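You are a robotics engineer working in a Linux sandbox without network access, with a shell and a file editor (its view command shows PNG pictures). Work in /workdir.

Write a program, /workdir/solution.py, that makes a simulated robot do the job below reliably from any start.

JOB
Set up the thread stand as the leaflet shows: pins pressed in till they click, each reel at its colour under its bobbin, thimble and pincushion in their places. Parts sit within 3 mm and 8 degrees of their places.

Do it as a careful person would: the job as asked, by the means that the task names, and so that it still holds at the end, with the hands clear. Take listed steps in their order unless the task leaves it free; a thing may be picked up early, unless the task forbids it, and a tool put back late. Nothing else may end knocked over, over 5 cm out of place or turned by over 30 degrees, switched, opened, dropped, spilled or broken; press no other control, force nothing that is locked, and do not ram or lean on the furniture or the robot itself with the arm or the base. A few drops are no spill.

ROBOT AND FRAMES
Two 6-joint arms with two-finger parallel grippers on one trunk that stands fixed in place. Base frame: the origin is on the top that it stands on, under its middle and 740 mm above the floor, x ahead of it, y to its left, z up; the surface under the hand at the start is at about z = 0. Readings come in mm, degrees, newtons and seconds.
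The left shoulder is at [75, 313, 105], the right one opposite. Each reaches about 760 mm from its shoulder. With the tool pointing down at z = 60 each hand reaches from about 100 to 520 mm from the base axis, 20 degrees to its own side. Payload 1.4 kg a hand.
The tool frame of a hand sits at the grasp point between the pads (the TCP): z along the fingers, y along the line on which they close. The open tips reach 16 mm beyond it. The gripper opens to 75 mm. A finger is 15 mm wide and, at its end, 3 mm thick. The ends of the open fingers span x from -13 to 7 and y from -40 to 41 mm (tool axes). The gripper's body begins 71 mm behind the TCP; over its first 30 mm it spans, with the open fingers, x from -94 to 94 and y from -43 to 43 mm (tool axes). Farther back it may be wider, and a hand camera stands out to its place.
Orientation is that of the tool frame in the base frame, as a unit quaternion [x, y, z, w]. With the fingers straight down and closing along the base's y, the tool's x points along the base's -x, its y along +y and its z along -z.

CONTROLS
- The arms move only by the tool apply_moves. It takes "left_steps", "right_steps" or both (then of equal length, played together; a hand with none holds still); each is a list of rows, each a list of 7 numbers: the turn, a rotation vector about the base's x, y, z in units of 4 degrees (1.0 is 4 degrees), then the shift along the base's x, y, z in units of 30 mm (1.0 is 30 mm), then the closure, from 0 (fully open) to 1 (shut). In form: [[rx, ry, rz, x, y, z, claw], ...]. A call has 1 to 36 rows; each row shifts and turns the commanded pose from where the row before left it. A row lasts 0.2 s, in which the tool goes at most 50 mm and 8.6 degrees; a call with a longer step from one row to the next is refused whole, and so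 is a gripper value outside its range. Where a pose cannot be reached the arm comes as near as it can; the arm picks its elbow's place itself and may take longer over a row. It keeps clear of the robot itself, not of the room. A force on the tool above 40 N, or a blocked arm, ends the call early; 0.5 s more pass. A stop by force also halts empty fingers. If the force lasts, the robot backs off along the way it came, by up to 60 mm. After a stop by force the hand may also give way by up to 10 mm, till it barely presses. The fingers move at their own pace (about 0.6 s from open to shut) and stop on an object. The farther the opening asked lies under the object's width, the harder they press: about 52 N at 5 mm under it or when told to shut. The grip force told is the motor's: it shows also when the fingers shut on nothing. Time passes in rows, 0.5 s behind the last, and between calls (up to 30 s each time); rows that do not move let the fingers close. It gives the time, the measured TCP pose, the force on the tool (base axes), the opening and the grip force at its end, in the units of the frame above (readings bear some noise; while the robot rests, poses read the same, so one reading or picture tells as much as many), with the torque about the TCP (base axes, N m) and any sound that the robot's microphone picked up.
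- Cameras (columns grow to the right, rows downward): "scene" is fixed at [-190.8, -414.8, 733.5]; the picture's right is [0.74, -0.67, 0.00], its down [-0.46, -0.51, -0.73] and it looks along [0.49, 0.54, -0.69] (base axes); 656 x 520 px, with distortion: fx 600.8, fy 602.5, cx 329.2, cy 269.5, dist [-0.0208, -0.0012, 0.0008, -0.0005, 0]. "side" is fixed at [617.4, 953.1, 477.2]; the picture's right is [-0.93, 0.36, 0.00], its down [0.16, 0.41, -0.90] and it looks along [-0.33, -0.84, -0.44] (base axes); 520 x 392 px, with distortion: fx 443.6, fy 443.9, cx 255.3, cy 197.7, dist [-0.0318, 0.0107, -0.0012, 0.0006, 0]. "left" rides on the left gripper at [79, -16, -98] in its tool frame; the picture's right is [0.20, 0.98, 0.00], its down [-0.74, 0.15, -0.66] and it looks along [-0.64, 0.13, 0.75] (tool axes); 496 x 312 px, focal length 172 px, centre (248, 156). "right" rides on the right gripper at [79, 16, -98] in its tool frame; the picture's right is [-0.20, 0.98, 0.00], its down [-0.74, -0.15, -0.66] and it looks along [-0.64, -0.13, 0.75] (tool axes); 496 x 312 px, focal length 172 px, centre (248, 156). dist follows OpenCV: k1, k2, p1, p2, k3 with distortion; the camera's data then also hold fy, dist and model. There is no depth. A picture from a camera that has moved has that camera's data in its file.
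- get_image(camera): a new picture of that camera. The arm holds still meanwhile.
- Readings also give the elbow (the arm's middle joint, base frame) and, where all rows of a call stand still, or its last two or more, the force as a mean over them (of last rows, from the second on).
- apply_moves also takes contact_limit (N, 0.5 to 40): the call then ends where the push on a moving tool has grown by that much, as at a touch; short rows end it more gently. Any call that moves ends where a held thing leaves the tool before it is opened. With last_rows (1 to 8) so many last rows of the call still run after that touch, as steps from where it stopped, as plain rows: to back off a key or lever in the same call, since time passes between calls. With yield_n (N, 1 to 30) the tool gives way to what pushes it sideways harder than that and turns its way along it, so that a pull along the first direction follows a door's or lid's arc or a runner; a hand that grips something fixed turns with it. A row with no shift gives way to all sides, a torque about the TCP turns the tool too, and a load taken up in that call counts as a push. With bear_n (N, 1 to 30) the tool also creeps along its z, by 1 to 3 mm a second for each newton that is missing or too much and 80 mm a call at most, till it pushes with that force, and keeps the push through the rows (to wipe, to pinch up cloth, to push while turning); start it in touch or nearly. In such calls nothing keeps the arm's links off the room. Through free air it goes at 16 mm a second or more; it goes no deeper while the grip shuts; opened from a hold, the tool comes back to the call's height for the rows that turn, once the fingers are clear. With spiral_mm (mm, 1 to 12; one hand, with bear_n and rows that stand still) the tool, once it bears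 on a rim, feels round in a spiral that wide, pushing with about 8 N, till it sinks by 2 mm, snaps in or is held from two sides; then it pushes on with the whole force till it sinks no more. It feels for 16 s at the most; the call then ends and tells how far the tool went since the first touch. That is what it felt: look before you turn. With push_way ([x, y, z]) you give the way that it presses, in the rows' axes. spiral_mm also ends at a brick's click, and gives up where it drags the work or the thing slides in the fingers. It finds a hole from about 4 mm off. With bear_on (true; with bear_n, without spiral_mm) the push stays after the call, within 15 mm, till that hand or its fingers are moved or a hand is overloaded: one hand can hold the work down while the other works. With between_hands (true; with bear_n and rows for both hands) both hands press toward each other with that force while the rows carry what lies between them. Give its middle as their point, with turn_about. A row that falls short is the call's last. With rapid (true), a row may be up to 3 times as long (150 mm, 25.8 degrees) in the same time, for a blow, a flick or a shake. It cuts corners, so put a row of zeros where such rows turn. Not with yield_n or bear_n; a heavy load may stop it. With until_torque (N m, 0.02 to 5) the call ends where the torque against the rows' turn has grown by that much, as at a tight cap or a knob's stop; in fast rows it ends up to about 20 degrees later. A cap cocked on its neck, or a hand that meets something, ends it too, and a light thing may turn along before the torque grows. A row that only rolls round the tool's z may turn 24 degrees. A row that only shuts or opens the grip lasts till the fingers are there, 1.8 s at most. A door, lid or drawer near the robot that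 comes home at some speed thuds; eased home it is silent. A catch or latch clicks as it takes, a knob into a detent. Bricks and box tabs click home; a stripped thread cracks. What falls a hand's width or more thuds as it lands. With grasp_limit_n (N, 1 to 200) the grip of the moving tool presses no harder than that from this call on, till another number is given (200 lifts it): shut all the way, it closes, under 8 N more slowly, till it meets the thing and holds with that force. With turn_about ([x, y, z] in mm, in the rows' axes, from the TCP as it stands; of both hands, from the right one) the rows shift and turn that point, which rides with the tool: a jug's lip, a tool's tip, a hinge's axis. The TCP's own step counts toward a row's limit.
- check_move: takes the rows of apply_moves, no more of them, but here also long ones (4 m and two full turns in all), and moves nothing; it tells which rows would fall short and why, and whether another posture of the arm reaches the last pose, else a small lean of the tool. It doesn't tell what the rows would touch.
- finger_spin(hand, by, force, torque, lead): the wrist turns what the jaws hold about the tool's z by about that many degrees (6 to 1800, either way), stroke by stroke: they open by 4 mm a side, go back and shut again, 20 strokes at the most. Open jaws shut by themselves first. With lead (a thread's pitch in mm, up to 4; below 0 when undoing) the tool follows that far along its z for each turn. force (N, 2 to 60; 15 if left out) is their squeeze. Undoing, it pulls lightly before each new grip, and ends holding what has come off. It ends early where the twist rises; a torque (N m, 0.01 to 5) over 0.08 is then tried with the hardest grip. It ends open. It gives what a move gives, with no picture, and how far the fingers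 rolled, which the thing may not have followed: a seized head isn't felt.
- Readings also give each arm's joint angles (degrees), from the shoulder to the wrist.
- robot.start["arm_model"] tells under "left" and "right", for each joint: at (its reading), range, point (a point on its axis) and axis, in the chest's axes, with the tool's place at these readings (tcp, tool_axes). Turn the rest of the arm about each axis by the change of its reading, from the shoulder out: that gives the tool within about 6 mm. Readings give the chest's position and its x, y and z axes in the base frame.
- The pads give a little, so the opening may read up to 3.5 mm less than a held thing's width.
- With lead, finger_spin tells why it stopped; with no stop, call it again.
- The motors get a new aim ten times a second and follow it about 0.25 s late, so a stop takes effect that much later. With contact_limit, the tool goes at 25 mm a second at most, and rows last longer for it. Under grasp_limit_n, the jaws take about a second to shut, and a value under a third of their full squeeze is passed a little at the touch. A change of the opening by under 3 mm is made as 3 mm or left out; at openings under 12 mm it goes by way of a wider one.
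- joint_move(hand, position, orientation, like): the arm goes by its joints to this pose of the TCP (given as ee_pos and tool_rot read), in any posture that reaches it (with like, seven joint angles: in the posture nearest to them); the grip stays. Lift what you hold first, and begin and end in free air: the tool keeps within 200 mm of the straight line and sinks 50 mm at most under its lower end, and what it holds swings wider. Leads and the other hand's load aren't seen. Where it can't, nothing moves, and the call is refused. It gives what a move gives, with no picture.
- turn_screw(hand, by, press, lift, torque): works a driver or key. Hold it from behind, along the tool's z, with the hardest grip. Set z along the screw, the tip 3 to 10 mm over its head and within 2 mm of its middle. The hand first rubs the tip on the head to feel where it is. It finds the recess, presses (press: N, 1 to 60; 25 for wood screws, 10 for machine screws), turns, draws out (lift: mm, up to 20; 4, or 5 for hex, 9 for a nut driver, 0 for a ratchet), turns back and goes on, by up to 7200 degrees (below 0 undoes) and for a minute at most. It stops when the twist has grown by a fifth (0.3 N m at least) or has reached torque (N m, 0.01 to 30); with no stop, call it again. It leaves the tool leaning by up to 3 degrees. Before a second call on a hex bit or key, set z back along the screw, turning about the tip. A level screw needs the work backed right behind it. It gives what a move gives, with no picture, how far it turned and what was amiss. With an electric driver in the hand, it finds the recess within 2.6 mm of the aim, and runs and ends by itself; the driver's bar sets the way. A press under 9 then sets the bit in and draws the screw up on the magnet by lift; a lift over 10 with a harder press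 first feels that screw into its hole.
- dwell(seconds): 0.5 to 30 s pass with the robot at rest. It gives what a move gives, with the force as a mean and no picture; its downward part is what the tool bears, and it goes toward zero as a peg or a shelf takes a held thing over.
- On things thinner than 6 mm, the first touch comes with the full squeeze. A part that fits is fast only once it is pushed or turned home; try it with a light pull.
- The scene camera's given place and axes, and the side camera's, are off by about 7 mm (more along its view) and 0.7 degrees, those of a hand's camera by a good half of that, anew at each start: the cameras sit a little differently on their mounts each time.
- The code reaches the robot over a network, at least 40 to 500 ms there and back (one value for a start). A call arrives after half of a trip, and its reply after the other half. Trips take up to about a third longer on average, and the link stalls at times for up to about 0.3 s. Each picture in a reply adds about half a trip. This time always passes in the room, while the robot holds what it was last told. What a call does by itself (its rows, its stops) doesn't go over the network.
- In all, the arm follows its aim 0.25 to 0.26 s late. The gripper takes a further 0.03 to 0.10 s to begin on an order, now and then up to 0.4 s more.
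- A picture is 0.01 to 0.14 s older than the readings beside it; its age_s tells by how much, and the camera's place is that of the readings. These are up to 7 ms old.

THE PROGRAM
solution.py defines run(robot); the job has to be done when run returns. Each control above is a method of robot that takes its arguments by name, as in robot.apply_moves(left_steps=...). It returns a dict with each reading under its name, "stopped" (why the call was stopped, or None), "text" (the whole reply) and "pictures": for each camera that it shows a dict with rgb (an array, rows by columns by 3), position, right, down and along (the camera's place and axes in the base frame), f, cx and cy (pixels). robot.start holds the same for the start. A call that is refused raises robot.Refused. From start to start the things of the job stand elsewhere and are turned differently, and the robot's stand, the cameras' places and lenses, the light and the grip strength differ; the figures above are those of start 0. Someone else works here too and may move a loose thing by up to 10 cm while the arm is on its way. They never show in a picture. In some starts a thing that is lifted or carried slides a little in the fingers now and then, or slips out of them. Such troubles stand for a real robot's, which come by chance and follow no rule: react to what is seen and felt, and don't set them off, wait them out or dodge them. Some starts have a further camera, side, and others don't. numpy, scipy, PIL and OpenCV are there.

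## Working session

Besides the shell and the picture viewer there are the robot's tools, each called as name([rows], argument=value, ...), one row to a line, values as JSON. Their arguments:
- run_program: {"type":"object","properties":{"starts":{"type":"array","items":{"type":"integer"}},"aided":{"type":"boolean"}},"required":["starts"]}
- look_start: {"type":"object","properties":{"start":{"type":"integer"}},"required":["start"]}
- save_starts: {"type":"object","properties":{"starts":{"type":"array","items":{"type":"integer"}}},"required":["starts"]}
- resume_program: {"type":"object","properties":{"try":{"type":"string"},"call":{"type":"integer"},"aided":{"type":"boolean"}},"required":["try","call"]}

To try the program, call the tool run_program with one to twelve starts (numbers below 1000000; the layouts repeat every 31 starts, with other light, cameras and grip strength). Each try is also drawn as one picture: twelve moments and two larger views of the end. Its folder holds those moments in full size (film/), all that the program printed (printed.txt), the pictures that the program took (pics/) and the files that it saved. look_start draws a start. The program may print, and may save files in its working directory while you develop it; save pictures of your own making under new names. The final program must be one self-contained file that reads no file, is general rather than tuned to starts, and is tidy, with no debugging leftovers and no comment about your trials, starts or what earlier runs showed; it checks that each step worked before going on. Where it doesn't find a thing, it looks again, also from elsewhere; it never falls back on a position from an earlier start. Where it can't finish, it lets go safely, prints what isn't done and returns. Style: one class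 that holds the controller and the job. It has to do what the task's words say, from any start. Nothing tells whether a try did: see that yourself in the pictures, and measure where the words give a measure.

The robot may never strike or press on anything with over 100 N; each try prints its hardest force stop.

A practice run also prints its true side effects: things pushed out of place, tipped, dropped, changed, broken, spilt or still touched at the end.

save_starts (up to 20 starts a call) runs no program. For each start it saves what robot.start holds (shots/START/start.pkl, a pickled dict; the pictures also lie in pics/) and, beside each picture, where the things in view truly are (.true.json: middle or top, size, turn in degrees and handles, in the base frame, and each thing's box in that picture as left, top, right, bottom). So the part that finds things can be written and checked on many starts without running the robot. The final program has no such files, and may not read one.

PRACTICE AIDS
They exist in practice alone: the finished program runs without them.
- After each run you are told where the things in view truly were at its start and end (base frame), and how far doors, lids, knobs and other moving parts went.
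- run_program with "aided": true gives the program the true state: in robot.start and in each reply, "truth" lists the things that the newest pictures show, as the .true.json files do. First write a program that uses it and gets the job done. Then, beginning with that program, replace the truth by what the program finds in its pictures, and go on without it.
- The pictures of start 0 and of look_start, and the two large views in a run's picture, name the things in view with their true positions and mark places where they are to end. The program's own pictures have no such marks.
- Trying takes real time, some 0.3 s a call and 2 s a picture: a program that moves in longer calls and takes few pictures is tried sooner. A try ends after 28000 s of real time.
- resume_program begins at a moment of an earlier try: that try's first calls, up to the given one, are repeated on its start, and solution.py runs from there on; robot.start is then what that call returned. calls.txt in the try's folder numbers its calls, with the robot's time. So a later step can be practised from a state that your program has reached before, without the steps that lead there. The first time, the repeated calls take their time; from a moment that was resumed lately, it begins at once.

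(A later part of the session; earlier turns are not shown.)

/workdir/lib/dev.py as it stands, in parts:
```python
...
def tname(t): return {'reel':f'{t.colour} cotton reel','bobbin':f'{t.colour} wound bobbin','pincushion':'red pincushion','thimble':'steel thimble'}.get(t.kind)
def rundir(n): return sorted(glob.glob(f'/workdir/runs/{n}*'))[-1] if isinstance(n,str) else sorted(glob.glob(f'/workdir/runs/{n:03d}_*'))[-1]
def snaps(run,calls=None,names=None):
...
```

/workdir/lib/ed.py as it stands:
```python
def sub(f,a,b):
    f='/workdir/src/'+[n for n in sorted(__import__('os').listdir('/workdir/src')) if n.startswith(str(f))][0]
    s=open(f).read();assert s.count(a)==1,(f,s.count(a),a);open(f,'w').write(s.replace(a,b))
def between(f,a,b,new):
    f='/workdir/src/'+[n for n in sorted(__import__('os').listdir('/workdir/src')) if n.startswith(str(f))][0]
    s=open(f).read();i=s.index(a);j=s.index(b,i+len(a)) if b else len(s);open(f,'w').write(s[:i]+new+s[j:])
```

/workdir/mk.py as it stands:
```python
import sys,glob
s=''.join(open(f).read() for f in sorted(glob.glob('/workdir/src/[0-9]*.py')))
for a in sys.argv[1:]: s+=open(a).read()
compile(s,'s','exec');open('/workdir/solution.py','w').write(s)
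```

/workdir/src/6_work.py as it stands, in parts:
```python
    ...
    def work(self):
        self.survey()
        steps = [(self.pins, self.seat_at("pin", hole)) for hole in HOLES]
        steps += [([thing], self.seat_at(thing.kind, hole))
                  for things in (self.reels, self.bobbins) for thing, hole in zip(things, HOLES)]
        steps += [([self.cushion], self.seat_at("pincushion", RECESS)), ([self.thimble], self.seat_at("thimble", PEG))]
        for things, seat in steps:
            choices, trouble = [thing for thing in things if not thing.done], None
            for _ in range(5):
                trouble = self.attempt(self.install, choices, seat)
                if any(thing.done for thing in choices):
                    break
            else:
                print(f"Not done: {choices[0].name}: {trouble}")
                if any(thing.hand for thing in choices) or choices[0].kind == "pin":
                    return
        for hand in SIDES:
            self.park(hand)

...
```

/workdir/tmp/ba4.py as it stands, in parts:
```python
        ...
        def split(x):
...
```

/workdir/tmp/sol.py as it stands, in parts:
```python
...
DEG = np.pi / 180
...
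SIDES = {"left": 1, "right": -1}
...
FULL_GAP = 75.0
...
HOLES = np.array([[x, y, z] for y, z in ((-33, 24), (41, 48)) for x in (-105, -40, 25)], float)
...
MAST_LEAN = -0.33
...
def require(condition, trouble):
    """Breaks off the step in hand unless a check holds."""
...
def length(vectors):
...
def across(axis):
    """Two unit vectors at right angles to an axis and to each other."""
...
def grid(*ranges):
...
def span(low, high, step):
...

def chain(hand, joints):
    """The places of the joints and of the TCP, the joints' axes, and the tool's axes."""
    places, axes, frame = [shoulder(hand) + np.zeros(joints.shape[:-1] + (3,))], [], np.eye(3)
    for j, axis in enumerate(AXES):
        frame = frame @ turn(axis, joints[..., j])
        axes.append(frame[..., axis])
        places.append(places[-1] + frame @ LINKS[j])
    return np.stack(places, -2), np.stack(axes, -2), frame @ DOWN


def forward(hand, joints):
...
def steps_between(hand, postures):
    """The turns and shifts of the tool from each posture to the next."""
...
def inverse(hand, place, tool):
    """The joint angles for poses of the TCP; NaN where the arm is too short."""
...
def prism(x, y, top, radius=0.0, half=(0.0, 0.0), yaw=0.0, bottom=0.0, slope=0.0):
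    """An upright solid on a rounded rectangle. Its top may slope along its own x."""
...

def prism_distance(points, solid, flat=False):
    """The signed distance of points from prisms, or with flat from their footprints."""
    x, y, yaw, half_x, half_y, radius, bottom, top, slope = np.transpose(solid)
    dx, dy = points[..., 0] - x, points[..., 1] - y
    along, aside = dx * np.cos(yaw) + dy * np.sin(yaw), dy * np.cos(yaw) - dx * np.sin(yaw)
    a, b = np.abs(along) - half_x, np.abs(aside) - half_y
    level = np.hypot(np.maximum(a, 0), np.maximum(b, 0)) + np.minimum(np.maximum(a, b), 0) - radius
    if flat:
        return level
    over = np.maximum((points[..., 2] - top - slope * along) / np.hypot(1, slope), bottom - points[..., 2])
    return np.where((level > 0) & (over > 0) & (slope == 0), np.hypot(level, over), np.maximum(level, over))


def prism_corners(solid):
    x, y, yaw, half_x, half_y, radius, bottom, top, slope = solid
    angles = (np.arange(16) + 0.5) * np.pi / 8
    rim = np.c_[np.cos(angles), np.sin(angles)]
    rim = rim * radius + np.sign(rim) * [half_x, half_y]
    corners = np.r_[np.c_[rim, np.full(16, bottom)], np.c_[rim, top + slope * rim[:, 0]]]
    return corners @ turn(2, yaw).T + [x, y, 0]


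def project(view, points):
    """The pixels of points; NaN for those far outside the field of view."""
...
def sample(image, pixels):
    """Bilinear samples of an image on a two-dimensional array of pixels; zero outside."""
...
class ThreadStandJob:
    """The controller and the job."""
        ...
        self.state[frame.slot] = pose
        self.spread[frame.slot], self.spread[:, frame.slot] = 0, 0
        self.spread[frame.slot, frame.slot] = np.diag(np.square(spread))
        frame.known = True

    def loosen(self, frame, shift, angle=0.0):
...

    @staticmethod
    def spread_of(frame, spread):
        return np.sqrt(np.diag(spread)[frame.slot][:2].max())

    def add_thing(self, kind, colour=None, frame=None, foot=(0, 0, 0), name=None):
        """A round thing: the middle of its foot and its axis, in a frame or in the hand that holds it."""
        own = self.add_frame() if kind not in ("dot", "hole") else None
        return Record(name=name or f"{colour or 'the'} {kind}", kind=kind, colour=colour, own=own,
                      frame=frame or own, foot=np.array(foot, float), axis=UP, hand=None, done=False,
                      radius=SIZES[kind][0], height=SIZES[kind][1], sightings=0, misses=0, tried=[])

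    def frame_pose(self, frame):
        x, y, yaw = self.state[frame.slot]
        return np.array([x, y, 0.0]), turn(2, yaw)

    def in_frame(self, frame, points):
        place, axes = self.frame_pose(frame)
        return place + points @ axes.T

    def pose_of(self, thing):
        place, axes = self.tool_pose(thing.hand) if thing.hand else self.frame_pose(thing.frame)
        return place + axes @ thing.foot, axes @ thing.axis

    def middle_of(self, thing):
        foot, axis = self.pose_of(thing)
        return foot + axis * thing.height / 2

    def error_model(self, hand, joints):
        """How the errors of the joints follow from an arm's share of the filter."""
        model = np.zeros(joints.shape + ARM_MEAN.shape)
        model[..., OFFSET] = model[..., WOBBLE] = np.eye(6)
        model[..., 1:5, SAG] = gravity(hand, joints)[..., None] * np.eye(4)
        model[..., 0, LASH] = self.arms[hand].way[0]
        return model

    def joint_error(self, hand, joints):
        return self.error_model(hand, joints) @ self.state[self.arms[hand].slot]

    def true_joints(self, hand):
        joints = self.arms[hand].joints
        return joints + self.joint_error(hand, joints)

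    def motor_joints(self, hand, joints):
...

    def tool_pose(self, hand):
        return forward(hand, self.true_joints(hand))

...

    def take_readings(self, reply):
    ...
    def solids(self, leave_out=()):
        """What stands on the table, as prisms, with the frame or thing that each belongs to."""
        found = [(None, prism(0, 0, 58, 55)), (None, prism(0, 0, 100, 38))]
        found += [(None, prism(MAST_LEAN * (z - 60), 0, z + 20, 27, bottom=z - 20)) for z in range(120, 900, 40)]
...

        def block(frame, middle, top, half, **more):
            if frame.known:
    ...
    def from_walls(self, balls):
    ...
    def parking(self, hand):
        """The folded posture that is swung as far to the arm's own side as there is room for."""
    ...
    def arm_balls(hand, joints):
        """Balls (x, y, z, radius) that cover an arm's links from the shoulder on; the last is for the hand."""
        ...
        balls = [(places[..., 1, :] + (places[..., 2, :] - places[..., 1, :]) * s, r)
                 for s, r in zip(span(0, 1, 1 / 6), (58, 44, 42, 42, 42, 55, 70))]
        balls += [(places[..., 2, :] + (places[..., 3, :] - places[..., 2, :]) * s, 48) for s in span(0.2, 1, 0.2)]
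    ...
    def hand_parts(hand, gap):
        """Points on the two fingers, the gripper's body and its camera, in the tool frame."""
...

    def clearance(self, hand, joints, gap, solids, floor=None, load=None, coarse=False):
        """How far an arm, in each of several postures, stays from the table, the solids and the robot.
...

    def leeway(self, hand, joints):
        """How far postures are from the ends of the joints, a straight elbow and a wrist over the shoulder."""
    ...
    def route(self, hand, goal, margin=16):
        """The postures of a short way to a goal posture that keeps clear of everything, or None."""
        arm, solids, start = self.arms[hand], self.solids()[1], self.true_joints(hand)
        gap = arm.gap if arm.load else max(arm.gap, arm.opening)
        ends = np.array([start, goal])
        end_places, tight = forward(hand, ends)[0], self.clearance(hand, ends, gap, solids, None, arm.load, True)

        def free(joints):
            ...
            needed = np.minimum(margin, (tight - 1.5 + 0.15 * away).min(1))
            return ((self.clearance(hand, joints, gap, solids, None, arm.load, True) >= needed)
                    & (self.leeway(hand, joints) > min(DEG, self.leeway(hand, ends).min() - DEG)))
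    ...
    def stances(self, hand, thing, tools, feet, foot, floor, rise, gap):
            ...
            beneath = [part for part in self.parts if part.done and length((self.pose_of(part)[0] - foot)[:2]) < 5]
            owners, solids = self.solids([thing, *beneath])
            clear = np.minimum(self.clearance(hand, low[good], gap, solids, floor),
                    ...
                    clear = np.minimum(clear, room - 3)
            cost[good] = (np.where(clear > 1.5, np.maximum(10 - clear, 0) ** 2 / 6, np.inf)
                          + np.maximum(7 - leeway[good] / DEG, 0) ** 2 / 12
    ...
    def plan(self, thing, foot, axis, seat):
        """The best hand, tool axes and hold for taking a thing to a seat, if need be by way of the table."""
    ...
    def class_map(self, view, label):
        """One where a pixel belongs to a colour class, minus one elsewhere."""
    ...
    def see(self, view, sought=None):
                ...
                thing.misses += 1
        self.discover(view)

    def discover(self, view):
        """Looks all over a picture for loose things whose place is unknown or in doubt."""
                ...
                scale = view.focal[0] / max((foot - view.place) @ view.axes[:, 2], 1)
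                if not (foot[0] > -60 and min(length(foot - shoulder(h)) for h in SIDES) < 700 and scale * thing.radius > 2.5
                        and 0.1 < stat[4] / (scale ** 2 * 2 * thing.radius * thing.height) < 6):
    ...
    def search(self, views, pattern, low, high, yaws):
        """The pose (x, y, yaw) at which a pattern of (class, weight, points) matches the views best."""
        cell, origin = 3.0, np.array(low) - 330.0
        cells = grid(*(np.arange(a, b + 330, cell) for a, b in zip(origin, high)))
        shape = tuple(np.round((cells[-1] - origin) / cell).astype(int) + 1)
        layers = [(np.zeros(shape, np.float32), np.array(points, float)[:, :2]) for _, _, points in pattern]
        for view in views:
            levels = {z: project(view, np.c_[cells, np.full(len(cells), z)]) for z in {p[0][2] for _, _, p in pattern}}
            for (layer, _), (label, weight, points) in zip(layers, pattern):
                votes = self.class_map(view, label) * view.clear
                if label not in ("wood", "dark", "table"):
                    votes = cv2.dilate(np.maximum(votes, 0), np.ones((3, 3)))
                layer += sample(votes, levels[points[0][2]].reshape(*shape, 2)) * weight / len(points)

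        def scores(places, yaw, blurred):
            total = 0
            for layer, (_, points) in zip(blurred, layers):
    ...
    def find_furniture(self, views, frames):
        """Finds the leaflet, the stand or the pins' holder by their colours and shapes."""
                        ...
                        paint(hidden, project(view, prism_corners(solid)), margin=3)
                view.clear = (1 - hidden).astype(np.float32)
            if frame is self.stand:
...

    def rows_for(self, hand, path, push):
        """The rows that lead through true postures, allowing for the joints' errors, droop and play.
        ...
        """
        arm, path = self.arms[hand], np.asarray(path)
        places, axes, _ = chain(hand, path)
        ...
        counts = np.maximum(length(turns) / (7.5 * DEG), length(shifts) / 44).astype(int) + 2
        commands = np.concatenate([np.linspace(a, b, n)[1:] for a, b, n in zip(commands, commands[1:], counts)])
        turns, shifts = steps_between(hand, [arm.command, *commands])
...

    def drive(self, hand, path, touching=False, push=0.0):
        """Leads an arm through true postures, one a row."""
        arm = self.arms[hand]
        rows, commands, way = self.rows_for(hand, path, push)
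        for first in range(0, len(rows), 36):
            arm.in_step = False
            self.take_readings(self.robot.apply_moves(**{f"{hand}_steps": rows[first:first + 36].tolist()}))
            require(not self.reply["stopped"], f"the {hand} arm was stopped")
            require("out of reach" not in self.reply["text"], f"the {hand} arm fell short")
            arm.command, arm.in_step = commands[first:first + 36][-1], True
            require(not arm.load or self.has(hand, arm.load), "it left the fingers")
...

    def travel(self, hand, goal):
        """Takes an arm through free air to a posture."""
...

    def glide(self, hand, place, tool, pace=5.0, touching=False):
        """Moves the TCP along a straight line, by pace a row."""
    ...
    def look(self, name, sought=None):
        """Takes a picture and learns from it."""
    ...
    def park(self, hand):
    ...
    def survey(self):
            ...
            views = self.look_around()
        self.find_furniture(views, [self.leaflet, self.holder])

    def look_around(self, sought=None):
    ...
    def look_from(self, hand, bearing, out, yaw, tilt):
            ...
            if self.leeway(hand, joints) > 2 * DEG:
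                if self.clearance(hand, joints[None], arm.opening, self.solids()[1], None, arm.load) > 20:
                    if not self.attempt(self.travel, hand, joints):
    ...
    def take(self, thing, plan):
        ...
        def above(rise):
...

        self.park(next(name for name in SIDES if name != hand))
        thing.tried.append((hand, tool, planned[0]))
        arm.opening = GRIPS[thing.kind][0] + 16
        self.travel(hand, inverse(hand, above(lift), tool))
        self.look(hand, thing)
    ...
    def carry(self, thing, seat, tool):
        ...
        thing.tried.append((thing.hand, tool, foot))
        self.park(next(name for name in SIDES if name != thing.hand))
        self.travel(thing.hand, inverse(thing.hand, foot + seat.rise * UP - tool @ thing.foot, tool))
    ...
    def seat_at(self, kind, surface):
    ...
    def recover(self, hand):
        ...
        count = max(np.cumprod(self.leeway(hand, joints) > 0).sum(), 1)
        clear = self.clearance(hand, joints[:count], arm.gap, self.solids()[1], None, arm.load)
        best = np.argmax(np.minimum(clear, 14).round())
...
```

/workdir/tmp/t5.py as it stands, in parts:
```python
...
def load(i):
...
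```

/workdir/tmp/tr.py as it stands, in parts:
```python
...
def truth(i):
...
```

View /workdir/tmp/a.png

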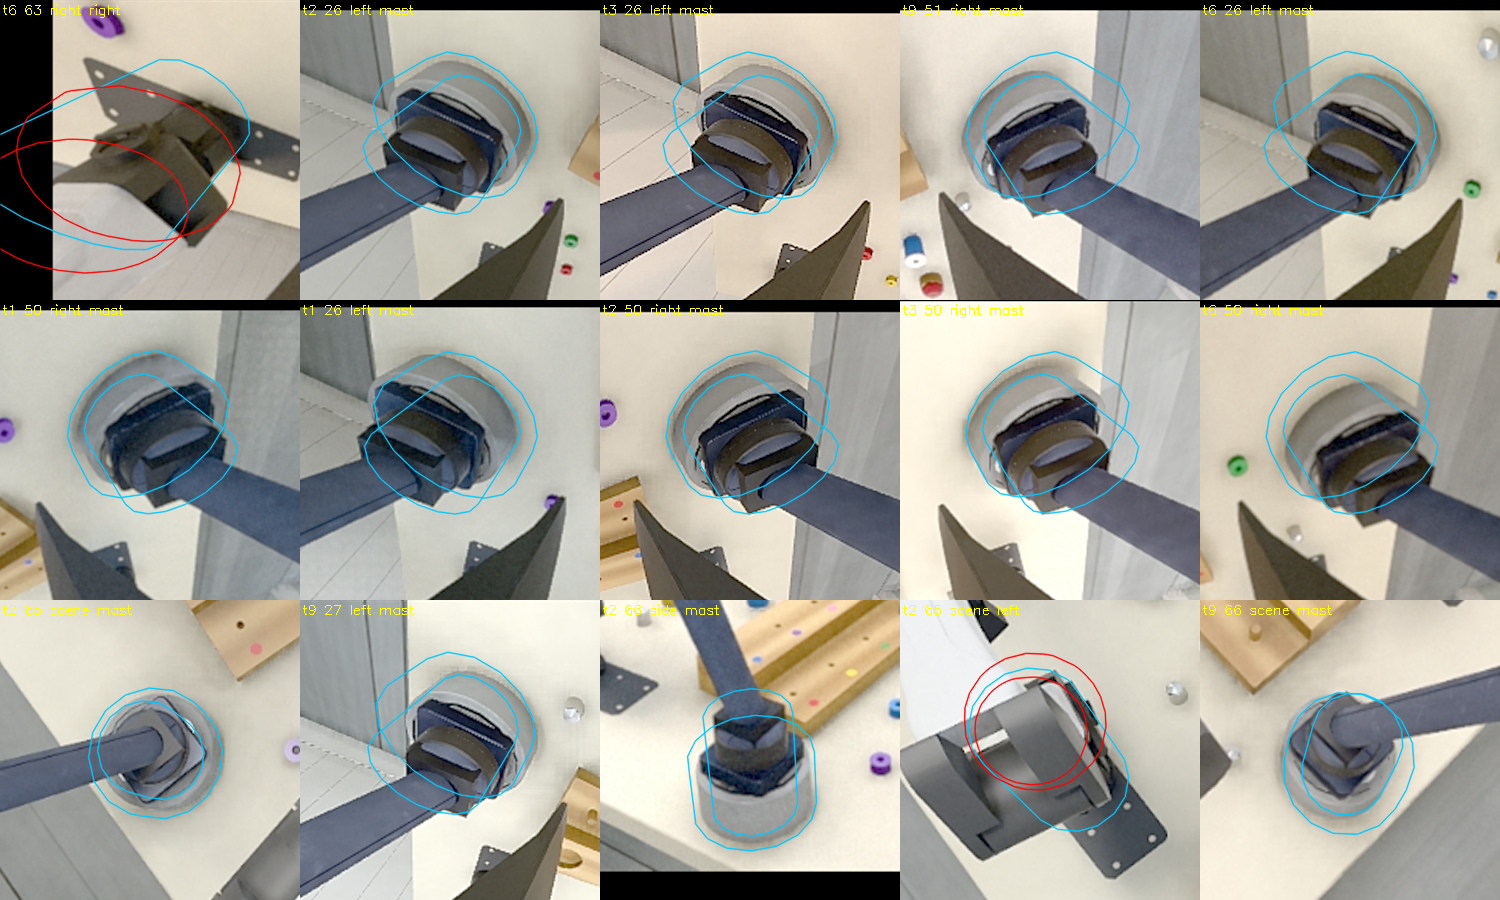

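```bash
cd /workdir && python - <<'E'
import pickle,collections,re
L=pickle.load(open('runs/009_start4/log.pkl','rb'))
print(type(L),len(L))
L=L[0] if isinstance(L,tuple) else L
c=collections.Counter()
for e in L[-700::40][:6]: print(str(e)[:700],'\n')
E
sed -n '/^def run/,$p' runs/009_start4/solution.py | head -50; cat tmp/k.py | head -30
```

```text
<class 'dict'> 3
def run(robot):
    pics=[];probe=[]
    last=robot.start
    def jm(h,p,R):
        nonlocal last
        try: last=robot.joint_move(hand=h,position=list(map(float,p)),orientation=list(Ro.from_matrix(R).as_quat()));return last
        except robot.Refused as e: print(h,p,str(e)[:80])
    T={t['name']:np.array(t['centre']) for t in robot.start['truth']}
    for h,names in (('left',['yellow cotton reel','steel thimble','red pincushion']),('right',['blue wound bobbin','brass reel pin'])):
        b=np.array([60,300*SIDE[h]])
        jm(h,[*(b+[270,0]),150],DOWN)
        for n in names:
            c=T[n];az=np.degrees(np.arctan2(*(c[:2]-b)[::-1]))
            if n=='steel thimble': az+=10
            jm(h,[c[0],c[1],150],tool(az,5))
            for dz,t,dx,dy in ((85,0,0,0),(75,25,0,0),(72,0,35,0),(72,0,35,60)):
                R=tool(az+dy,t);p=np.array([c[0],c[1],dz+(45 if 'pin' in n.split() else 0)])-R@[dx,0,0]
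                r=jm(h,p,R)
                if r: robot.dwell(seconds=.5);pics.append(dict(h=h,n=n,r=r,pic=robot.get_image(camera=h)['pictures'][h]))
            jm(h,[c[0],c[1],150],tool(az,5))
        jm(h,[*(b+[270,0]),150],DOWN)
    rng=np.random.default_rng(0)
    h='left';b=np.array([60,300.]);t0=time.time()
    while len(probe)<700 and time.time()-t0<400:
        mast=len(probe)%2
        a=rng.uniform(-75,150) if mast else rng.uniform(-100,70)
        u=np.array([np.cos(a*D),np.sin(a*D),0]);z=rng.choice([18,24,50,90,130]);g=rng.choice([.3,.6])
        c=np.array([0,0,z]) if mast else np.array([*b,z])
        A=c+u*(200 if mast else 230);B=c+u*45
        az=np.degrees(np.arctan2(*((A+B)[:2]/2-b)[::-1]))
        R=tool(az+rng.uniform(-115,115),rng.uniform(-35,45))
        if margin(h,ik(h,A,R))<3: continue
        p0,R0=pose(last,h);c0=ik(h,p0,R0);c1=ik(h,A,R);rows=[]
        for s in np.linspace(0,1,5)[1:]:
            p1,R1=fk(h,c0+(c1-c0)*s);rows.append(list(rv(R1@R0.T)/D/4)+list((p1-p0)/30)+[g]);p0,R0=p1,R1
        rows.append([0,0,0]+list((B-A)/30)+[g])
        probe.append(dict(A=A,B=B,R=R,g=g,text=robot.check_move(left_steps=rows)['text']))
    print(len(probe))
    pickle.dump(dict(pics=pics,probe=probe,start=robot.start),open('log.pkl','wb'))
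import sys;sys.path[:0]=['/workdir/lib']
from dev import *
for run in ('013_start0','013_start9'):
    log,d=logof(run);h='right';cmd=None
    for n,name,k,r in log:
        if name=='joint_move': cmd=(np.array(k['position']),Rotation.from_quat(k['orientation']).as_matrix());continue
        p,R=cmd
        for row in k[h+'_steps']: R=spin(np.array(row[:3])*4*DEG)@R;p=p+np.array(row[3:6])*30
        cmd=p,R
        q=ThreadStandJob.read_joints(h,r);qc=inverse(h,p,R);pl,ax,tool=chain(h,q)
        J=np.r_[np.cross(ax,pl[6]-pl[:6]).T/1000,ax.T]
        tau=J.T@np.r_[r[h+'_ft_force'],r[h+'_moment']]
        print(n,p.round(),pl[6].round(1),r[h+'_ft_force'],(qc-q)/DEG,tau,'%.1f'%r['real'])Traceback (most recent call last):
  File "<stdin>", line 6, in <module>
KeyError: slice(-700, None, 40)
```

```bash
cd /workdir && python - <<'E'
import pickle,collections,re
P=pickle.load(open('runs/009_start4/log.pkl','rb'))['probe']
c=collections.Counter(re.sub(r'[-\d.]+','#',p['text']) for p in P)
for t,n in c.most_common(7): print(n,t[:420],'\n')
print(P[0]['text'])
E
```

```text
413 left hand would fall short: row # (row #: the arm would meet the robot's body; short by # mm and # degrees; no clear posture reaches the last pose from here) 

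91 left hand would fall short: row #, # (row #: the arm would meet the robot's body; short by # mm and # degrees; no clear posture reaches the last pose from here) 

84 left hand would fall short: row #, #, # (row #: the arm would meet the robot's body; short by # mm and # degrees; no clear posture reaches the last pose from here) 

46 left hand would fall short: row # (row #: joint # at its end (# is at the shoulder); short by # mm and # degrees; no clear posture reaches the last pose from here) 

39 left hand would fall short: row # (row #: the arm would meet the robot's body; short by # mm and # degrees; no clear posture reaches the last pose from here; it does with the tool turned by [#, #, #] degrees about the base axes) 

8 every row is in reach 

7 left hand would fall short: row #, # (row #: the arm would meet the other arm; short by # mm and # degrees; no clear posture reaches the last pose from here) 

left hand would fall short: row 5 (row 5: the arm would meet the robot's body; short by 83.0 mm and 0.0 degrees; no clear posture reaches the last pose from here)
```

```bash
cd /workdir && cat > tmp/ed4.py <<'E'
from ed import *
between(2,'''        found = [(None, prism(0, 0, 58, 55))''','''        def block(''','''        found = [(None, solid) for solid in body_solids()]

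''')
sub(0,'''def prism_distance(''','''def body_solids():
    """The robot's mast and the arms' bases."""
    solids = [prism(0, 0, top, radius) for top, radius in ((45, 52), (62, 45), (100, 34))]
    solids += [prism(MAST_LEAN * (z - 60), 0, z + 20, 23, bottom=z - 20) for z in range(120, 900, 40)]
    for x, y, _ in map(shoulder, SIDES):
        solids += [prism(x, y, 5, half=(38, 100)), prism(x, y, 140, 41)]
    return np.array(solids)


def prism_distance(''')
sub(2,'(58, 44, 42, 42, 42, 55, 70)','(52, 40, 37, 37, 37, 52, 68)')
between(2,'''    def clearance(''','''    def leeway(''','''    @staticmethod
    def from_solids(points, balls, solids):
        """How far the points of a hand and the balls of its forearm, in several postures, are from solids."""
        links, tops = balls[:, 5:-1], solids[:, 7] + np.abs(solids[:, 8]) * solids[:, 3]
        tall = solids[tops > (links[..., 2] - links[..., 3]).min() - 40]
        least = (prism_distance(links[..., None, :3], tall) - links[..., 3:]).min((1, 2), initial=50)
        low, high = points.min(1) - 35, points.max(1) + 35
        for solid, top in zip(solids, tops):
            extent = np.hypot(solid[3], solid[4]) + solid[5]
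            close = ((low[:, :2] < solid[:2] + extent) & (high[:, :2] > solid[:2] - extent)).all(1)
            close &= (low[:, 2] < top) & (high[:, 2] > solid[6])
            if close.any():
                least[close] = np.minimum(least[close], prism_distance(points[close], solid).min(1))
        return least

    @staticmethod
    def from_arms(points, balls, far):
        """How far a hand is from its own upper arm, and hand and arm from the balls of the other arm."""
        least = (length(balls[:, 3:-1, None, :3] - far[:, :3]) - balls[:, 3:-1, None, 3] - far[:, 3]).min((1, 2))
        for ball in [*np.swapaxes(balls[:, :5], 0, 1), *np.broadcast_to(far[:, None], (len(far), len(balls), 4))]:
            close = length(ball[:, :3] - balls[:, -1, :3]) < 170 + ball[:, 3]
            apart = length(points[close, ::2] - ball[close, None, :3]).min(1) - ball[close, 3]
            least[close] = np.minimum(least[close], apart)
        return least

    def clearance(self, hand, joints, gap, floor=None, load=None, leave_out=()):
        """How far an arm, in each of several postures, stays from the table, the things and the robot.

        The fingertips may come close to a floor; the other arm counts as parked when one is given. The robot
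        guards itself by its motors' readings, so the postures that these tell have to be clear of it as well.
        """
        def placed(postures, parts, step):
            place, tool = forward(hand, postures)
            return place[:, None] + np.concatenate(parts)[::step] @ np.swapaxes(tool, 1, 2), self.arm_balls(hand, postures)

        parts, other = self.hand_parts(hand, gap), other_than(hand)
        far = self.true_joints(other) if floor is None else self.parking(other)
        if load:
            rings = grid(span(0, load.height, 6), np.arange(8) * np.pi / 4)
            parts.append(load.foot + rings[:, :1] * load.axis
                         + load.radius * np.c_[np.cos(rings[:, 1]), np.sin(rings[:, 1])] @ across(load.axis))
        points, balls = placed(self.motor_joints(hand, joints), parts[:3], 3)
        guarded = np.minimum(self.from_solids(points, balls, body_solids()),
                             self.from_arms(points, balls, self.arm_balls(other, self.motor_joints(other, far))))
        points, balls = placed(joints, parts, 2 if floor is None else 1)
        if floor is not None:
            tips = points[:, :2 * len(parts[0]), 2]
            tips[(tips > floor + 1) & (tips < floor + 10)] = floor + 10
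        return np.min([0.6 * guarded + 2, points[..., 2].min(1) - min(floor or 0, 0), self.from_walls(balls),
                       self.from_solids(points, balls, self.solids(leave_out)[1]),
                       self.from_arms(points, balls, self.arm_balls(other, far))], 0)

''')
sub(0,'''def chain(hand''','''def other_than(hand):
    return next(name for name in SIDES if name != hand)


def chain(hand''')
sub(2,'arm, solids, start = self.arms[hand], self.solids()[1], self.true_joints(hand)','arm, start = self.arms[hand], self.true_joints(hand)')
sub(2,'self.clearance(hand, ends, gap, solids, None, arm.load, True)','self.clearance(hand, ends, gap, load=arm.load)')
sub(2,'self.clearance(hand, joints, gap, solids, None, arm.load, True)','self.clearance(hand, joints, gap, load=arm.load)')
between(2,'''            owners, solids = self.solids([thing, *beneath])''','''            cost[good] = (''','''            clear = np.minimum(*[self.clearance(hand, joints[good], gap, floor, leave_out=[thing, *beneath])
                                 for joints in (low, high)])
''')
sub(5,'self.clearance(hand, joints[None], arm.opening, self.solids()[1], None, arm.load) > 20','self.clearance(hand, joints[None], max(arm.gap, arm.opening), load=arm.load) > 18')
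sub(6,'arm.gap, self.solids()[1], None, arm.load)','arm.gap, load=arm.load)')
sub(5,'self.park(next(name for name in SIDES if name != hand))','self.park(other_than(hand))')
sub(5,'self.park(next(name for name in SIDES if name != thing.hand))','self.park(other_than(thing.hand))')
sub(3,'foot[0] > -60','foot[0] > -130')
between(4,'''    def travel(''','''    def glide(''','''    def travel(self, hand, goal, beyond=None):
        """Takes an arm through free air to a posture. With a posture beyond it, asks the robot about both first."""
        require(np.isfinite(goal).all(), "it is out of reach")
        ways = (self.route(hand, goal, margin) for margin in (16, 16, 9, 4))
        way, path = next((way for way in ways if way is not None), None), []
        require(way is not None, f"the {hand} arm finds no clear way")
        for a, b in zip(way, way[1:]):
            places = forward(hand, np.linspace(a, b, 9))[0]
            count = max(length(np.diff(places, axis=0)).sum() / 26, np.abs(b - a).sum() / (5 * DEG))
            shares = np.linspace(0, 1, int(count) + 5)[1:]
            path += list(a + (shares - 0.45 * np.sin(2 * np.pi * shares) / (2 * np.pi))[:, None] * (b - a))
        if beyond is not None:
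            commands = self.commands_for(hand, path + [beyond], 0)[0]
            rows = self.rows_for(hand, [*commands[-2::-(len(commands) // 30 + 1)][::-1], commands[-1]])
            answer = self.robot.check_move(**{f"{hand}_steps": rows})["text"]
            require("fall short" not in answer, "the robot is in its own way " + answer)
        self.drive(hand, path)

''')
between(4,'''    def rows_for(''','''        arm, path =''','''    def commands_for(self, hand, path, push):
        """The motors' commands that lead through true postures, allowing for the joints' errors, droop and play.

        A push (N) for each posture leads the motors on so far that the tool presses straight down with it.
        """
''')
between(4,'''        commands = np.concatenate([np.linspace(a, b, n)''','''    def drive(''','''        return np.concatenate([np.linspace(a, b, n)[1:] for a, b, n in zip(commands, commands[1:], counts)]), way

    def rows_for(self, hand, commands):
        arm = self.arms[hand]
        turns, shifts = steps_between(hand, [arm.command, *commands])
        return np.c_[turns / (4 * DEG), shifts / 30, np.full(len(shifts), 1 - arm.opening / FULL_GAP)].tolist()

''')
sub(4,'''        rows, commands, way = self.rows_for(hand, path, push)
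        for first in range(0, len(rows), 36):
            arm.in_step = False
            self.take_readings(self.robot.apply_moves(**{f"{hand}_steps": rows[first:first + 36].tolist()}))
''','''        commands, way = self.commands_for(hand, path, push)
        for batch in np.split(commands, range(36, len(commands), 36)):
            arm.in_step = False
            self.take_readings(self.robot.apply_moves(**{f"{hand}_steps": self.rows_for(hand, batch)}))
''')
sub(4,'commands[first:first + 36][-1], True','batch[-1], True')
sub(5,'self.travel(hand, inverse(hand, above(lift), tool))','self.travel(hand, inverse(hand, above(lift), tool), inverse(hand, above(0), tool))')
E
PYTHONPATH=lib python tmp/ed4.py; (python tmp/t5.py 0 5 9 13 > tmp/o1 2>&1 & sleep 1; python tmp/t5.py 14 17 20 25 > tmp/o2 2>&1; wait); cat tmp/o1 tmp/o2
```

```text
0 75 0  | l15 l15 l20 l20 l25 r30 | l10 l10 l5 l10 l10 l10 | l-5 l10 l10 l10 l10 l10 | l10 l0 24
5 59 0  | l10 l10 l10 l10 l10 l10 | l40 l30 l50 l10 l25 l40 | l45 l-5 l-20 l10 l10 l10 | l10 l10 26
9 14 -75  | r10 r10 r10 r10 r10 r10 | r10 l10 l10 r10 r15 l15 | r15 r10 r-30 r10 r10 r10 | l0 r5 24
13 75 0  | r10 r15 r25 r10 r15 r20 | l10 l10 l10 l-15 l10 l10 | l10 r-10 l10 l10 l-10 l10 | l10 l10 30
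14 59 -14  | r10 r10 r10 r15 r15 r25 | l10 l10 l10 l10 l10 l10 | r10 r10 r10 l10 l5 l10 | l10 l-25 25
17 0 -75  | r10 r10 r10 r10 r10 r10 | r35 r10 l25 r10 r10 r15 | r10 r10 r-30! r5 r10 r10 | l10 r10 26
20 75 0  | l10 l10 l10 l15 l10 l10 | l5 l5 l10 l10 l10 l10 | ? l10 l45 l10 l10 l20 | l10 l-20 32
25 75 0  | l15 l25 l35 l25 r25 r25 | l10 l10 l10 l10 l10 l10 | l15 r40 l10 l10 l10 l10 | l10 X 27
```

```bash
cd /workdir && sed -i 's/for _ in range(5):\n                trouble/XX/' src/6_work.py && PYTHONPATH=lib python - <<'E'
from ed import *
sub(6,'for _ in range(5):','for _ in range(8):')
E
python mk.py src/dev.py && python -m pyflakes solution.py 2>/dev/null | head
```

```text
(no output)
```

run_program(starts=[31,36,40,44,48,51,3,4], aided=true)

```text
start 31: the simulator could not run this start; take another

start 36: the simulator could not run this start; take another

start 40: the simulator could not run this start; take another

start 44: the simulator could not run this start; take another

start 48: the simulator could not run this start; take another

start 51: the simulator could not run this start; take another

start 3: the simulator could not run this start; take another

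start 4: the simulator could not run this start; take another
```

```bash
cd /workdir && ls runs | tail -12; free -m; df -h . | tail -1; python -c "
import solution; print('imports ok', len(open('solution.py').read().splitlines()))"; ps aux --sort=-%mem | head -5 | cut -c1-160; ls runs/015* 2>/dev/null | head -20
```

```text
014_start6
014_start7
014_start8
014_start9
015_start3
015_start31
015_start36
015_start4
015_start40
015_start44
015_start48
015_start51
               total        used        free      shared  buff/cache   available
Mem:            3984         283        3791          13          67        3701
Swap:              0           0           0
/dev/vda        252G  2.7G   79G   4% /
imports ok 1683
USER       PID %CPU %MEM    VSZ   RSS TTY      STAT START   TIME COMMAND
root         1  0.5  0.3  65848 13496 ?        S<Ll Dec26   1:02 /process_api --firecracker-init --addr 0.0.0.0:2024 --max-ws-buffer-size 32768 --block-local-co
agent     5430  0.0  0.1   7112  4224 ?        R    02:19   0:00 ps aux --sort=-%mem
agent     5432  0.0  0.0   7696  3408 ?        S    02:19   0:00 cut -c1-160
runs/015_start3:
notes.txt
pics
printed.txt
snaps.pkl
solution.py

runs/015_start31:
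notes.txt
pics
printed.txt
snaps.pkl
solution.py

runs/015_start36:
notes.txt
pics
printed.txt
snaps.pkl
solution.py
```

```bash
cd /workdir && for r in runs/015_*; do echo "== $r $(stat -c %y $r/notes.txt | cut -c12-19) $(ls $r/pics | wc -l) pics"; grep -E "TROUBLE|MORE|slid|real" $r/notes.txt | cut -c1-200 | head -8; tail -1 $r/notes.txt | cut -c1-120; tail -3 $r/printed.txt | cut -c1-200; done
```

```text
== runs/015_start3 02:10:19 66 pics
#59 plan pin 1 0.04 left [ 0.16 -0.21 -0.97] [344.11 -60.83   8.  ] [0. 0. 1.]
== runs/015_start31 01:34:34 60 pics
== runs/015_start36 01:34:54 52 pics
== runs/015_start4 01:34:50 56 pics
== runs/015_start40 01:34:33 62 pics
== runs/015_start44 01:34:48 58 pics
== runs/015_start48 01:34:34 66 pics
== runs/015_start51 01:34:54 52 pics
```

```bash
cd /workdir && dmesg 2>/dev/null | tail -5; cat > tmp/mem.py <<'E'
import sys,resource;sys.path[:0]=['/workdir/lib']
from dev import *
d=rundir('015_start3');files=sorted(glob.glob(d+'/pics/*.png'),key=lambda f:(int(os.path.basename(f).split('_')[0]),f))
print(len(files));V=[];mb=lambda:resource.getrusage(0).ru_maxrss//1000
S=[]
with open(d+'/snaps.pkl','rb') as f:
    while True:
        try: S.append(pickle.load(f))
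        except Exception: break
S=[s for s in S if s[0]];files=[f for f in files if not os.path.basename(f).startswith('000_')];print(len(S),len(files),mb())
for (n,name,pic,st,tr),fn in zip(S,files):
    assert name in fn
    pic['rgb']=cv2.imread(fn)[...,::-1].copy();J=ThreadStandJob.__new__(ThreadStandJob);J.__dict__=st
    J.robot=Record(get_image=lambda camera,p=pic:{'pictures':{camera:p}},n=n);V.append(J.look(name))
print('views',len(V),mb(),time.process_time())
J.find_furniture(V,[J.leaflet,J.holder]);print('search',mb(),time.process_time())
J.plan(J.pins[0],*J.pose_of(J.pins[0]),J.seat_at('pin',HOLES[0]));print('plan',mb(),time.process_time())
E
python tmp/mem.py
```

```text
26
22 22 89
views 22 347 6.577026396
search 517 30.033801153
plan 538 31.681465015
```

```bash
cd /workdir && cat > tmp/ed5.py <<'E'
from ed import *
between(3,'''        cell, origin = 3.0''','''        def scores(''','''        cell, origin = 3.0, np.array(low) - 330.0
        xs, ys = (np.arange(a, b + 350, 5 * cell) + 2 * cell for a, b in zip(origin, high))
        shape = 5 * len(xs), 5 * len(ys)
        layers = [(np.zeros(shape, np.float32), np.array(points, float)[:, :2]) for _, _, points in pattern]
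        for view in views:
            for (layer, _), (label, weight, points) in zip(layers, pattern):
                votes = self.class_map(view, label) * view.clear
                if label not in ("wood", "dark", "table"):
                    votes = cv2.dilate(np.maximum(votes, 0), np.ones((3, 3)))
                pixels = project(view, grid(xs, ys, [points[0][2]])).reshape(len(xs), len(ys), 2)
                layer += sample(votes, cv2.resize(pixels.astype(np.float32), shape[::-1])) * weight / len(points)
            view.maps.clear()

''')
sub(3,'view.clear = (1 - hidden).astype(np.float32)','view.clear = 1 - hidden')
sub(3,'''        self.discover(view)
''','''        self.discover(view)
        view.maps.clear()
''')
sub(2,'''            clear = np.minimum(*[self.clearance(hand, joints[good], gap, floor, leave_out=[thing, *beneath])
                                 for joints in (low, high)])
''','''            batches = np.array_split(np.r_[low[good], high[good]], good.sum() // 100 + 1)
            clear = np.concatenate([self.clearance(hand, joints, gap, floor, leave_out=[thing, *beneath])
                                    for joints in batches]).reshape(2, -1).min(0)
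''')
E
PYTHONPATH=lib python tmp/ed5.py && sed -i "s/print('search',mb(),time.process_time())/print('search',mb(),time.process_time(),J.state[J.holder.slot],J.state[J.leaflet.slot])/" tmp/mem.py && python tmp/mem.py && python tmp/t1.py 0 3 4 9 17 20 | cut -c1-150
```

```text
26
22 22 89
views 22 192 7.745808625
search 207 13.048628542 [266.69 -52.17   3.82] [486.38   2.    -0.93]
plan 207 15.054959465
0 stand [9. 0.] -1 pin 5 leaf [554. 142.   6.] n 13 [] [1, 0] [10, 10, 5, 0] 3.9 1.2
3 stand [-3.  4.] 1 pin 7 leaf [482. 262.  -4.] n 14 [] [1, 1] [7, 11, 5, 0] 4.3 1.0
4 stand [ 11. -24.] 0 pin 23 leaf [516.  52.  -8.] n 11 [('red bobbin', 575)] [1, 1] [4, 5, 4, 1] 3.3 1.1
9 stand [ 9. -2.] 0 pin 5 leaf [474. -44. -10.] n 12 [('the thimble', 416)] [1, 1] [10, 9, 2, 3] 3.4 0.7
17 stand [  5. -18.] -1 pin 5 leaf [ 524. -314.   -5.] n 12 [('the thimble', 403)] [1, 0] [8, 12, 1, 1] 3.4 1.1
20 stand [1. 5.] 0 pin 41 leaf [482. 252.   0.] n 11 [('blue bobbin', 350)] [1, 0] [5, 9, 4, 0] 3.2 0.9
```

```bash
cd /workdir && cat > tmp/ed6.py <<'E'
from ed import *
sub(0,'''    corners = np.r_[np.c_[rim, np.full(16, bottom)], np.c_[rim, top + slope * rim[:, 0]]]
    return corners @''','''    rim = np.linspace(rim, np.roll(rim, 1, 0), 5)[1:].reshape(-1, 2)
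    corners = np.r_[np.c_[rim, np.full(len(rim), bottom)], np.c_[rim, top + slope * rim[:, 0]]]
    return corners @''')
sub(5,'''        self.find_furniture(views, [self.leaflet, self.holder])
''','''        self.find_furniture([view for view in views if view.name in self.cameras], [self.leaflet])
        self.find_furniture(views, [self.holder])
''')
E
PYTHONPATH=lib python tmp/ed6.py; cat > tmp/boot.py <<'E'
import sys,resource;sys.path[:0]=['/workdir/lib']
from dev import *
for run in sys.argv[1:]:
    d=rundir(run);files=sorted(glob.glob(d+'/pics/*.png'),key=lambda f:(int(os.path.basename(f).split('_')[0]),f));S=[];V=[]
    with open(d+'/snaps.pkl','rb') as f:
        while True:
            try: S.append(pickle.load(f))
            except Exception: break
    S=[s for s in S if s[0]];files=[f for f in files if not os.path.basename(f).startswith('000_')]
    for (n,name,pic,st,tr),fn in zip(S,files):
        pic['rgb']=cv2.imread(fn)[...,::-1].copy();J=ThreadStandJob.__new__(ThreadStandJob);J.__dict__=st
        J.robot=Record(get_image=lambda camera,p=pic:{'pictures':{camera:p}},n=n);V.append(J.look(name))
    T={t['name']:t for t in truth(int(run.split('start')[1])%31)};st=T['thread stand']
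    def pe(): return round(min(length(J.pose_of(p)[0][:2]-T['brass reel pin']['centre'][:2]) for p in J.pins))
    print(run,[sum(v.name==h for v in V) for h in SIDES],'stand',(J.state[J.stand.slot]-[*st['centre'][:2],st['yaw']*DEG]).round(2),[d.sightings for d in J.dots],'leaf',J.state[J.leaflet.slot],'pin',pe(),end=' -> ')
    F=[v for v in V if v.name in J.cameras]
    J.find_furniture(F,[J.leaflet,J.holder]);print(J.state[J.leaflet.slot],pe(),end=' ');J.find_furniture(V,[J.holder]);print(pe())
    print('    ',[(t.name,t.sightings,t.misses,int(length(J.pose_of(t)[0][:2]-T[tname(t)]['centre'][:2])) if t.frame.known and tname(t) in T else None) for t in J.parts[6:] if not t.frame.known or t.sightings<2 or tname(t) not in T or length(J.pose_of(t)[0][:2]-T[tname(t)]['centre'][:2])>6],[int(J.parking(h)[0]/DEG) for h in SIDES],flush=True)
E
(python tmp/boot.py 015_start3 015_start31 015_start36 015_start4 > tmp/o1 2>&1 & sleep 1; python tmp/boot.py 015_start40 015_start44 015_start48 015_start51 > tmp/o2 2>&1; wait); cat tmp/o1 tmp/o2
```

```text
015_start3 [10, 4] stand [ 24.9  -56.     7.44] [0, 0, 0, 0, 0, 0] leaf [464.57  20.    -0.86] pin 30 -> [486.38   2.    -0.93] 29 27
     [('red reel', 3, 1, 372), ('yellow reel', 6, 0, 411), ('green reel', 6, 0, 397), ('blue reel', 5, 0, 276), ('purple reel', 3, 0, 244), ('pink reel', 5, 0, 276), ('red bobbin', 1, 0, 300), ('yellow bobbin', 4, 0, 634), ('green bobbin', 3, 0, 259), ('blue bobbin', 4, 0, 165), ('purple bobbin', 1, 0, 246), ('pink bobbin', 1, 0, 283), ('the pincushion', 5, 0, 356), ('the thimble', 1, 0, 311)] [75, 0]
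015_start31 [12, 6] stand [ 1.44 -3.72 -0.02] [5, 6, 5, 2, 4, 3] leaf [543.9  158.     0.09] pin 13 -> [547.81 140.     0.07] 5 5
     [('red reel', 7, 0, 7), ('green reel', 7, 0, 6), ('purple reel', 10, 0, 6), ('pink reel', 7, 0, 6), ('red bobbin', 1, 0, 5), ('yellow bobbin', 6, 0, 6), ('the thimble', 2, 0, 599)] [75, 0]
015_start36 [10, 4] stand [-24.1  11.    6.3] [0, 0, 0, 0, 0, 0] leaf [464.57  20.    -0.86] pin 6 -> [486.38   2.    -0.93] 7 6
     [('red reel', 3, 1, 6), ('yellow reel', 6, 0, 6), ('green reel', 6, 0, 7), ('purple reel', 3, 0, 6), ('pink reel', 5, 0, 7), ('red bobbin', 1, 0, 16), ('yellow bobbin', 4, 0, 689), ('green bobbin', 3, 0, 7), ('blue bobbin', 4, 0, 7), ('purple bobbin', 1, 0, 38), ('pink bobbin', 1, 0, 37), ('the pincushion', 5, 0, 6), ('the thimble', 1, 0, 6)] [75, 0]
015_start4 [7, 12] stand [   5.45 -345.39    1.59] [4, 4, 1, 4, 3, 1] leaf [ 514.1 -300.    -0.1] pin 301 -> [ 539.9  -286.     -0.05] 299 302
     [('red reel', 8, 0, 260), ('yellow reel', 9, 0, 391), ('green reel', 5, 0, 331), ('blue reel', 6, 0, 302), ('purple reel', 7, 0, 514), ('pink reel', 5, 0, 370), ('red bobbin', 3, 0, 430), ('yellow bobbin', 7, 0, 353), ('green bobbin', 2, 0, 226), ('blue bobbin', 2, 0, 287), ('purple bobbin', 4, 0, 395), ('pink bobbin', 4, 0, 277), ('the pincushion', 6, 0, 325), ('the thimble', 5, 0, 458)] [0, -75]
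015_start40 [8, 11] stand [12.74  0.07 -0.01] [2, 3, 1, 3, 2, 2] leaf [478.48 -38.    -0.14] pin 17 -> [472.48 -38.    -0.14] 14 13
     [('red reel', 11, 0, 12), ('yellow reel', 11, 0, 12), ('green reel', 9, 0, 13), ('blue reel', 6, 0, 12), ('purple reel', 5, 0, 13), ('pink reel', 6, 0, 13), ('red bobbin', 2, 0, 10), ('yellow bobbin', 4, 0, 11), ('green bobbin', 3, 0, 10), ('blue bobbin', 4, 0, 11), ('purple bobbin', 2, 0, 11), ('pink bobbin', 5, 0, 11), ('the pincushion', 4, 0, 13), ('the thimble', 4, 0, 11)] [14, -75]
015_start44 [11, 6] stand [-6.87 10.   -0.02] [0, 0, 0, 0, 0, 0] leaf [524.1  158.     0.02] pin 12 -> [512.19 160.    -0.03] 7 3
     [('red reel', 8, 0, 13), ('yellow reel', 8, 0, 12), ('green reel', 6, 0, 13), ('blue reel', 3, 0, 12), ('purple reel', 10, 0, 10), ('pink reel', 7, 0, 13), ('red bobbin', 4, 0, 11), ('yellow bobbin', 3, 0, 9), ('green bobbin', 5, 0, 10), ('blue bobbin', 6, 0, 7), ('purple bobbin', 5, 0, 10), ('pink bobbin', 6, 0, 7), ('the pincushion', 2, 0, 12), ('the thimble', 6, 0, 12)] [75, 0]
015_start48 [7, 12] stand [11.45  4.61  0.04] [4, 4, 1, 4, 3, 1] leaf [ 514.1 -300.    -0.1] pin 8 -> [ 539.9  -286.     -0.05] 27 23
     [('red reel', 8, 0, 14), ('yellow reel', 9, 0, 10), ('green reel', 5, 0, 16), ('blue reel', 6, 0, 7), ('purple reel', 7, 0, 17), ('red bobbin', 3, 0, 25), ('yellow bobbin', 7, 0, 26), ('green bobbin', 2, 0, 15), ('blue bobbin', 2, 0, 18), ('purple bobbin', 4, 0, 19), ('pink bobbin', 4, 0, 18), ('the thimble', 5, 0, 6)] [0, -75]
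015_start51 [12, 2] stand [-5.35 -3.4   0.  ] [6, 5, 4, 3, 4, 3] leaf [488.38 272.     0.  ] pin 4 -> [482.38 262.    -0.02] 6 6
     [('red reel', 4, 0, 6), ('blue reel', 6, 0, 6), ('red bobbin', 1, 0, None), ('yellow bobbin', 3, 0, 9), ('green bobbin', 2, 0, 10), ('blue bobbin', 2, 0, 8), ('purple bobbin', 4, 0, 8), ('pink bobbin', 4, 0, 8), ('the pincushion', 4, 0, 7), ('the thimble', 1, 1, 553)] [75, 0]
```

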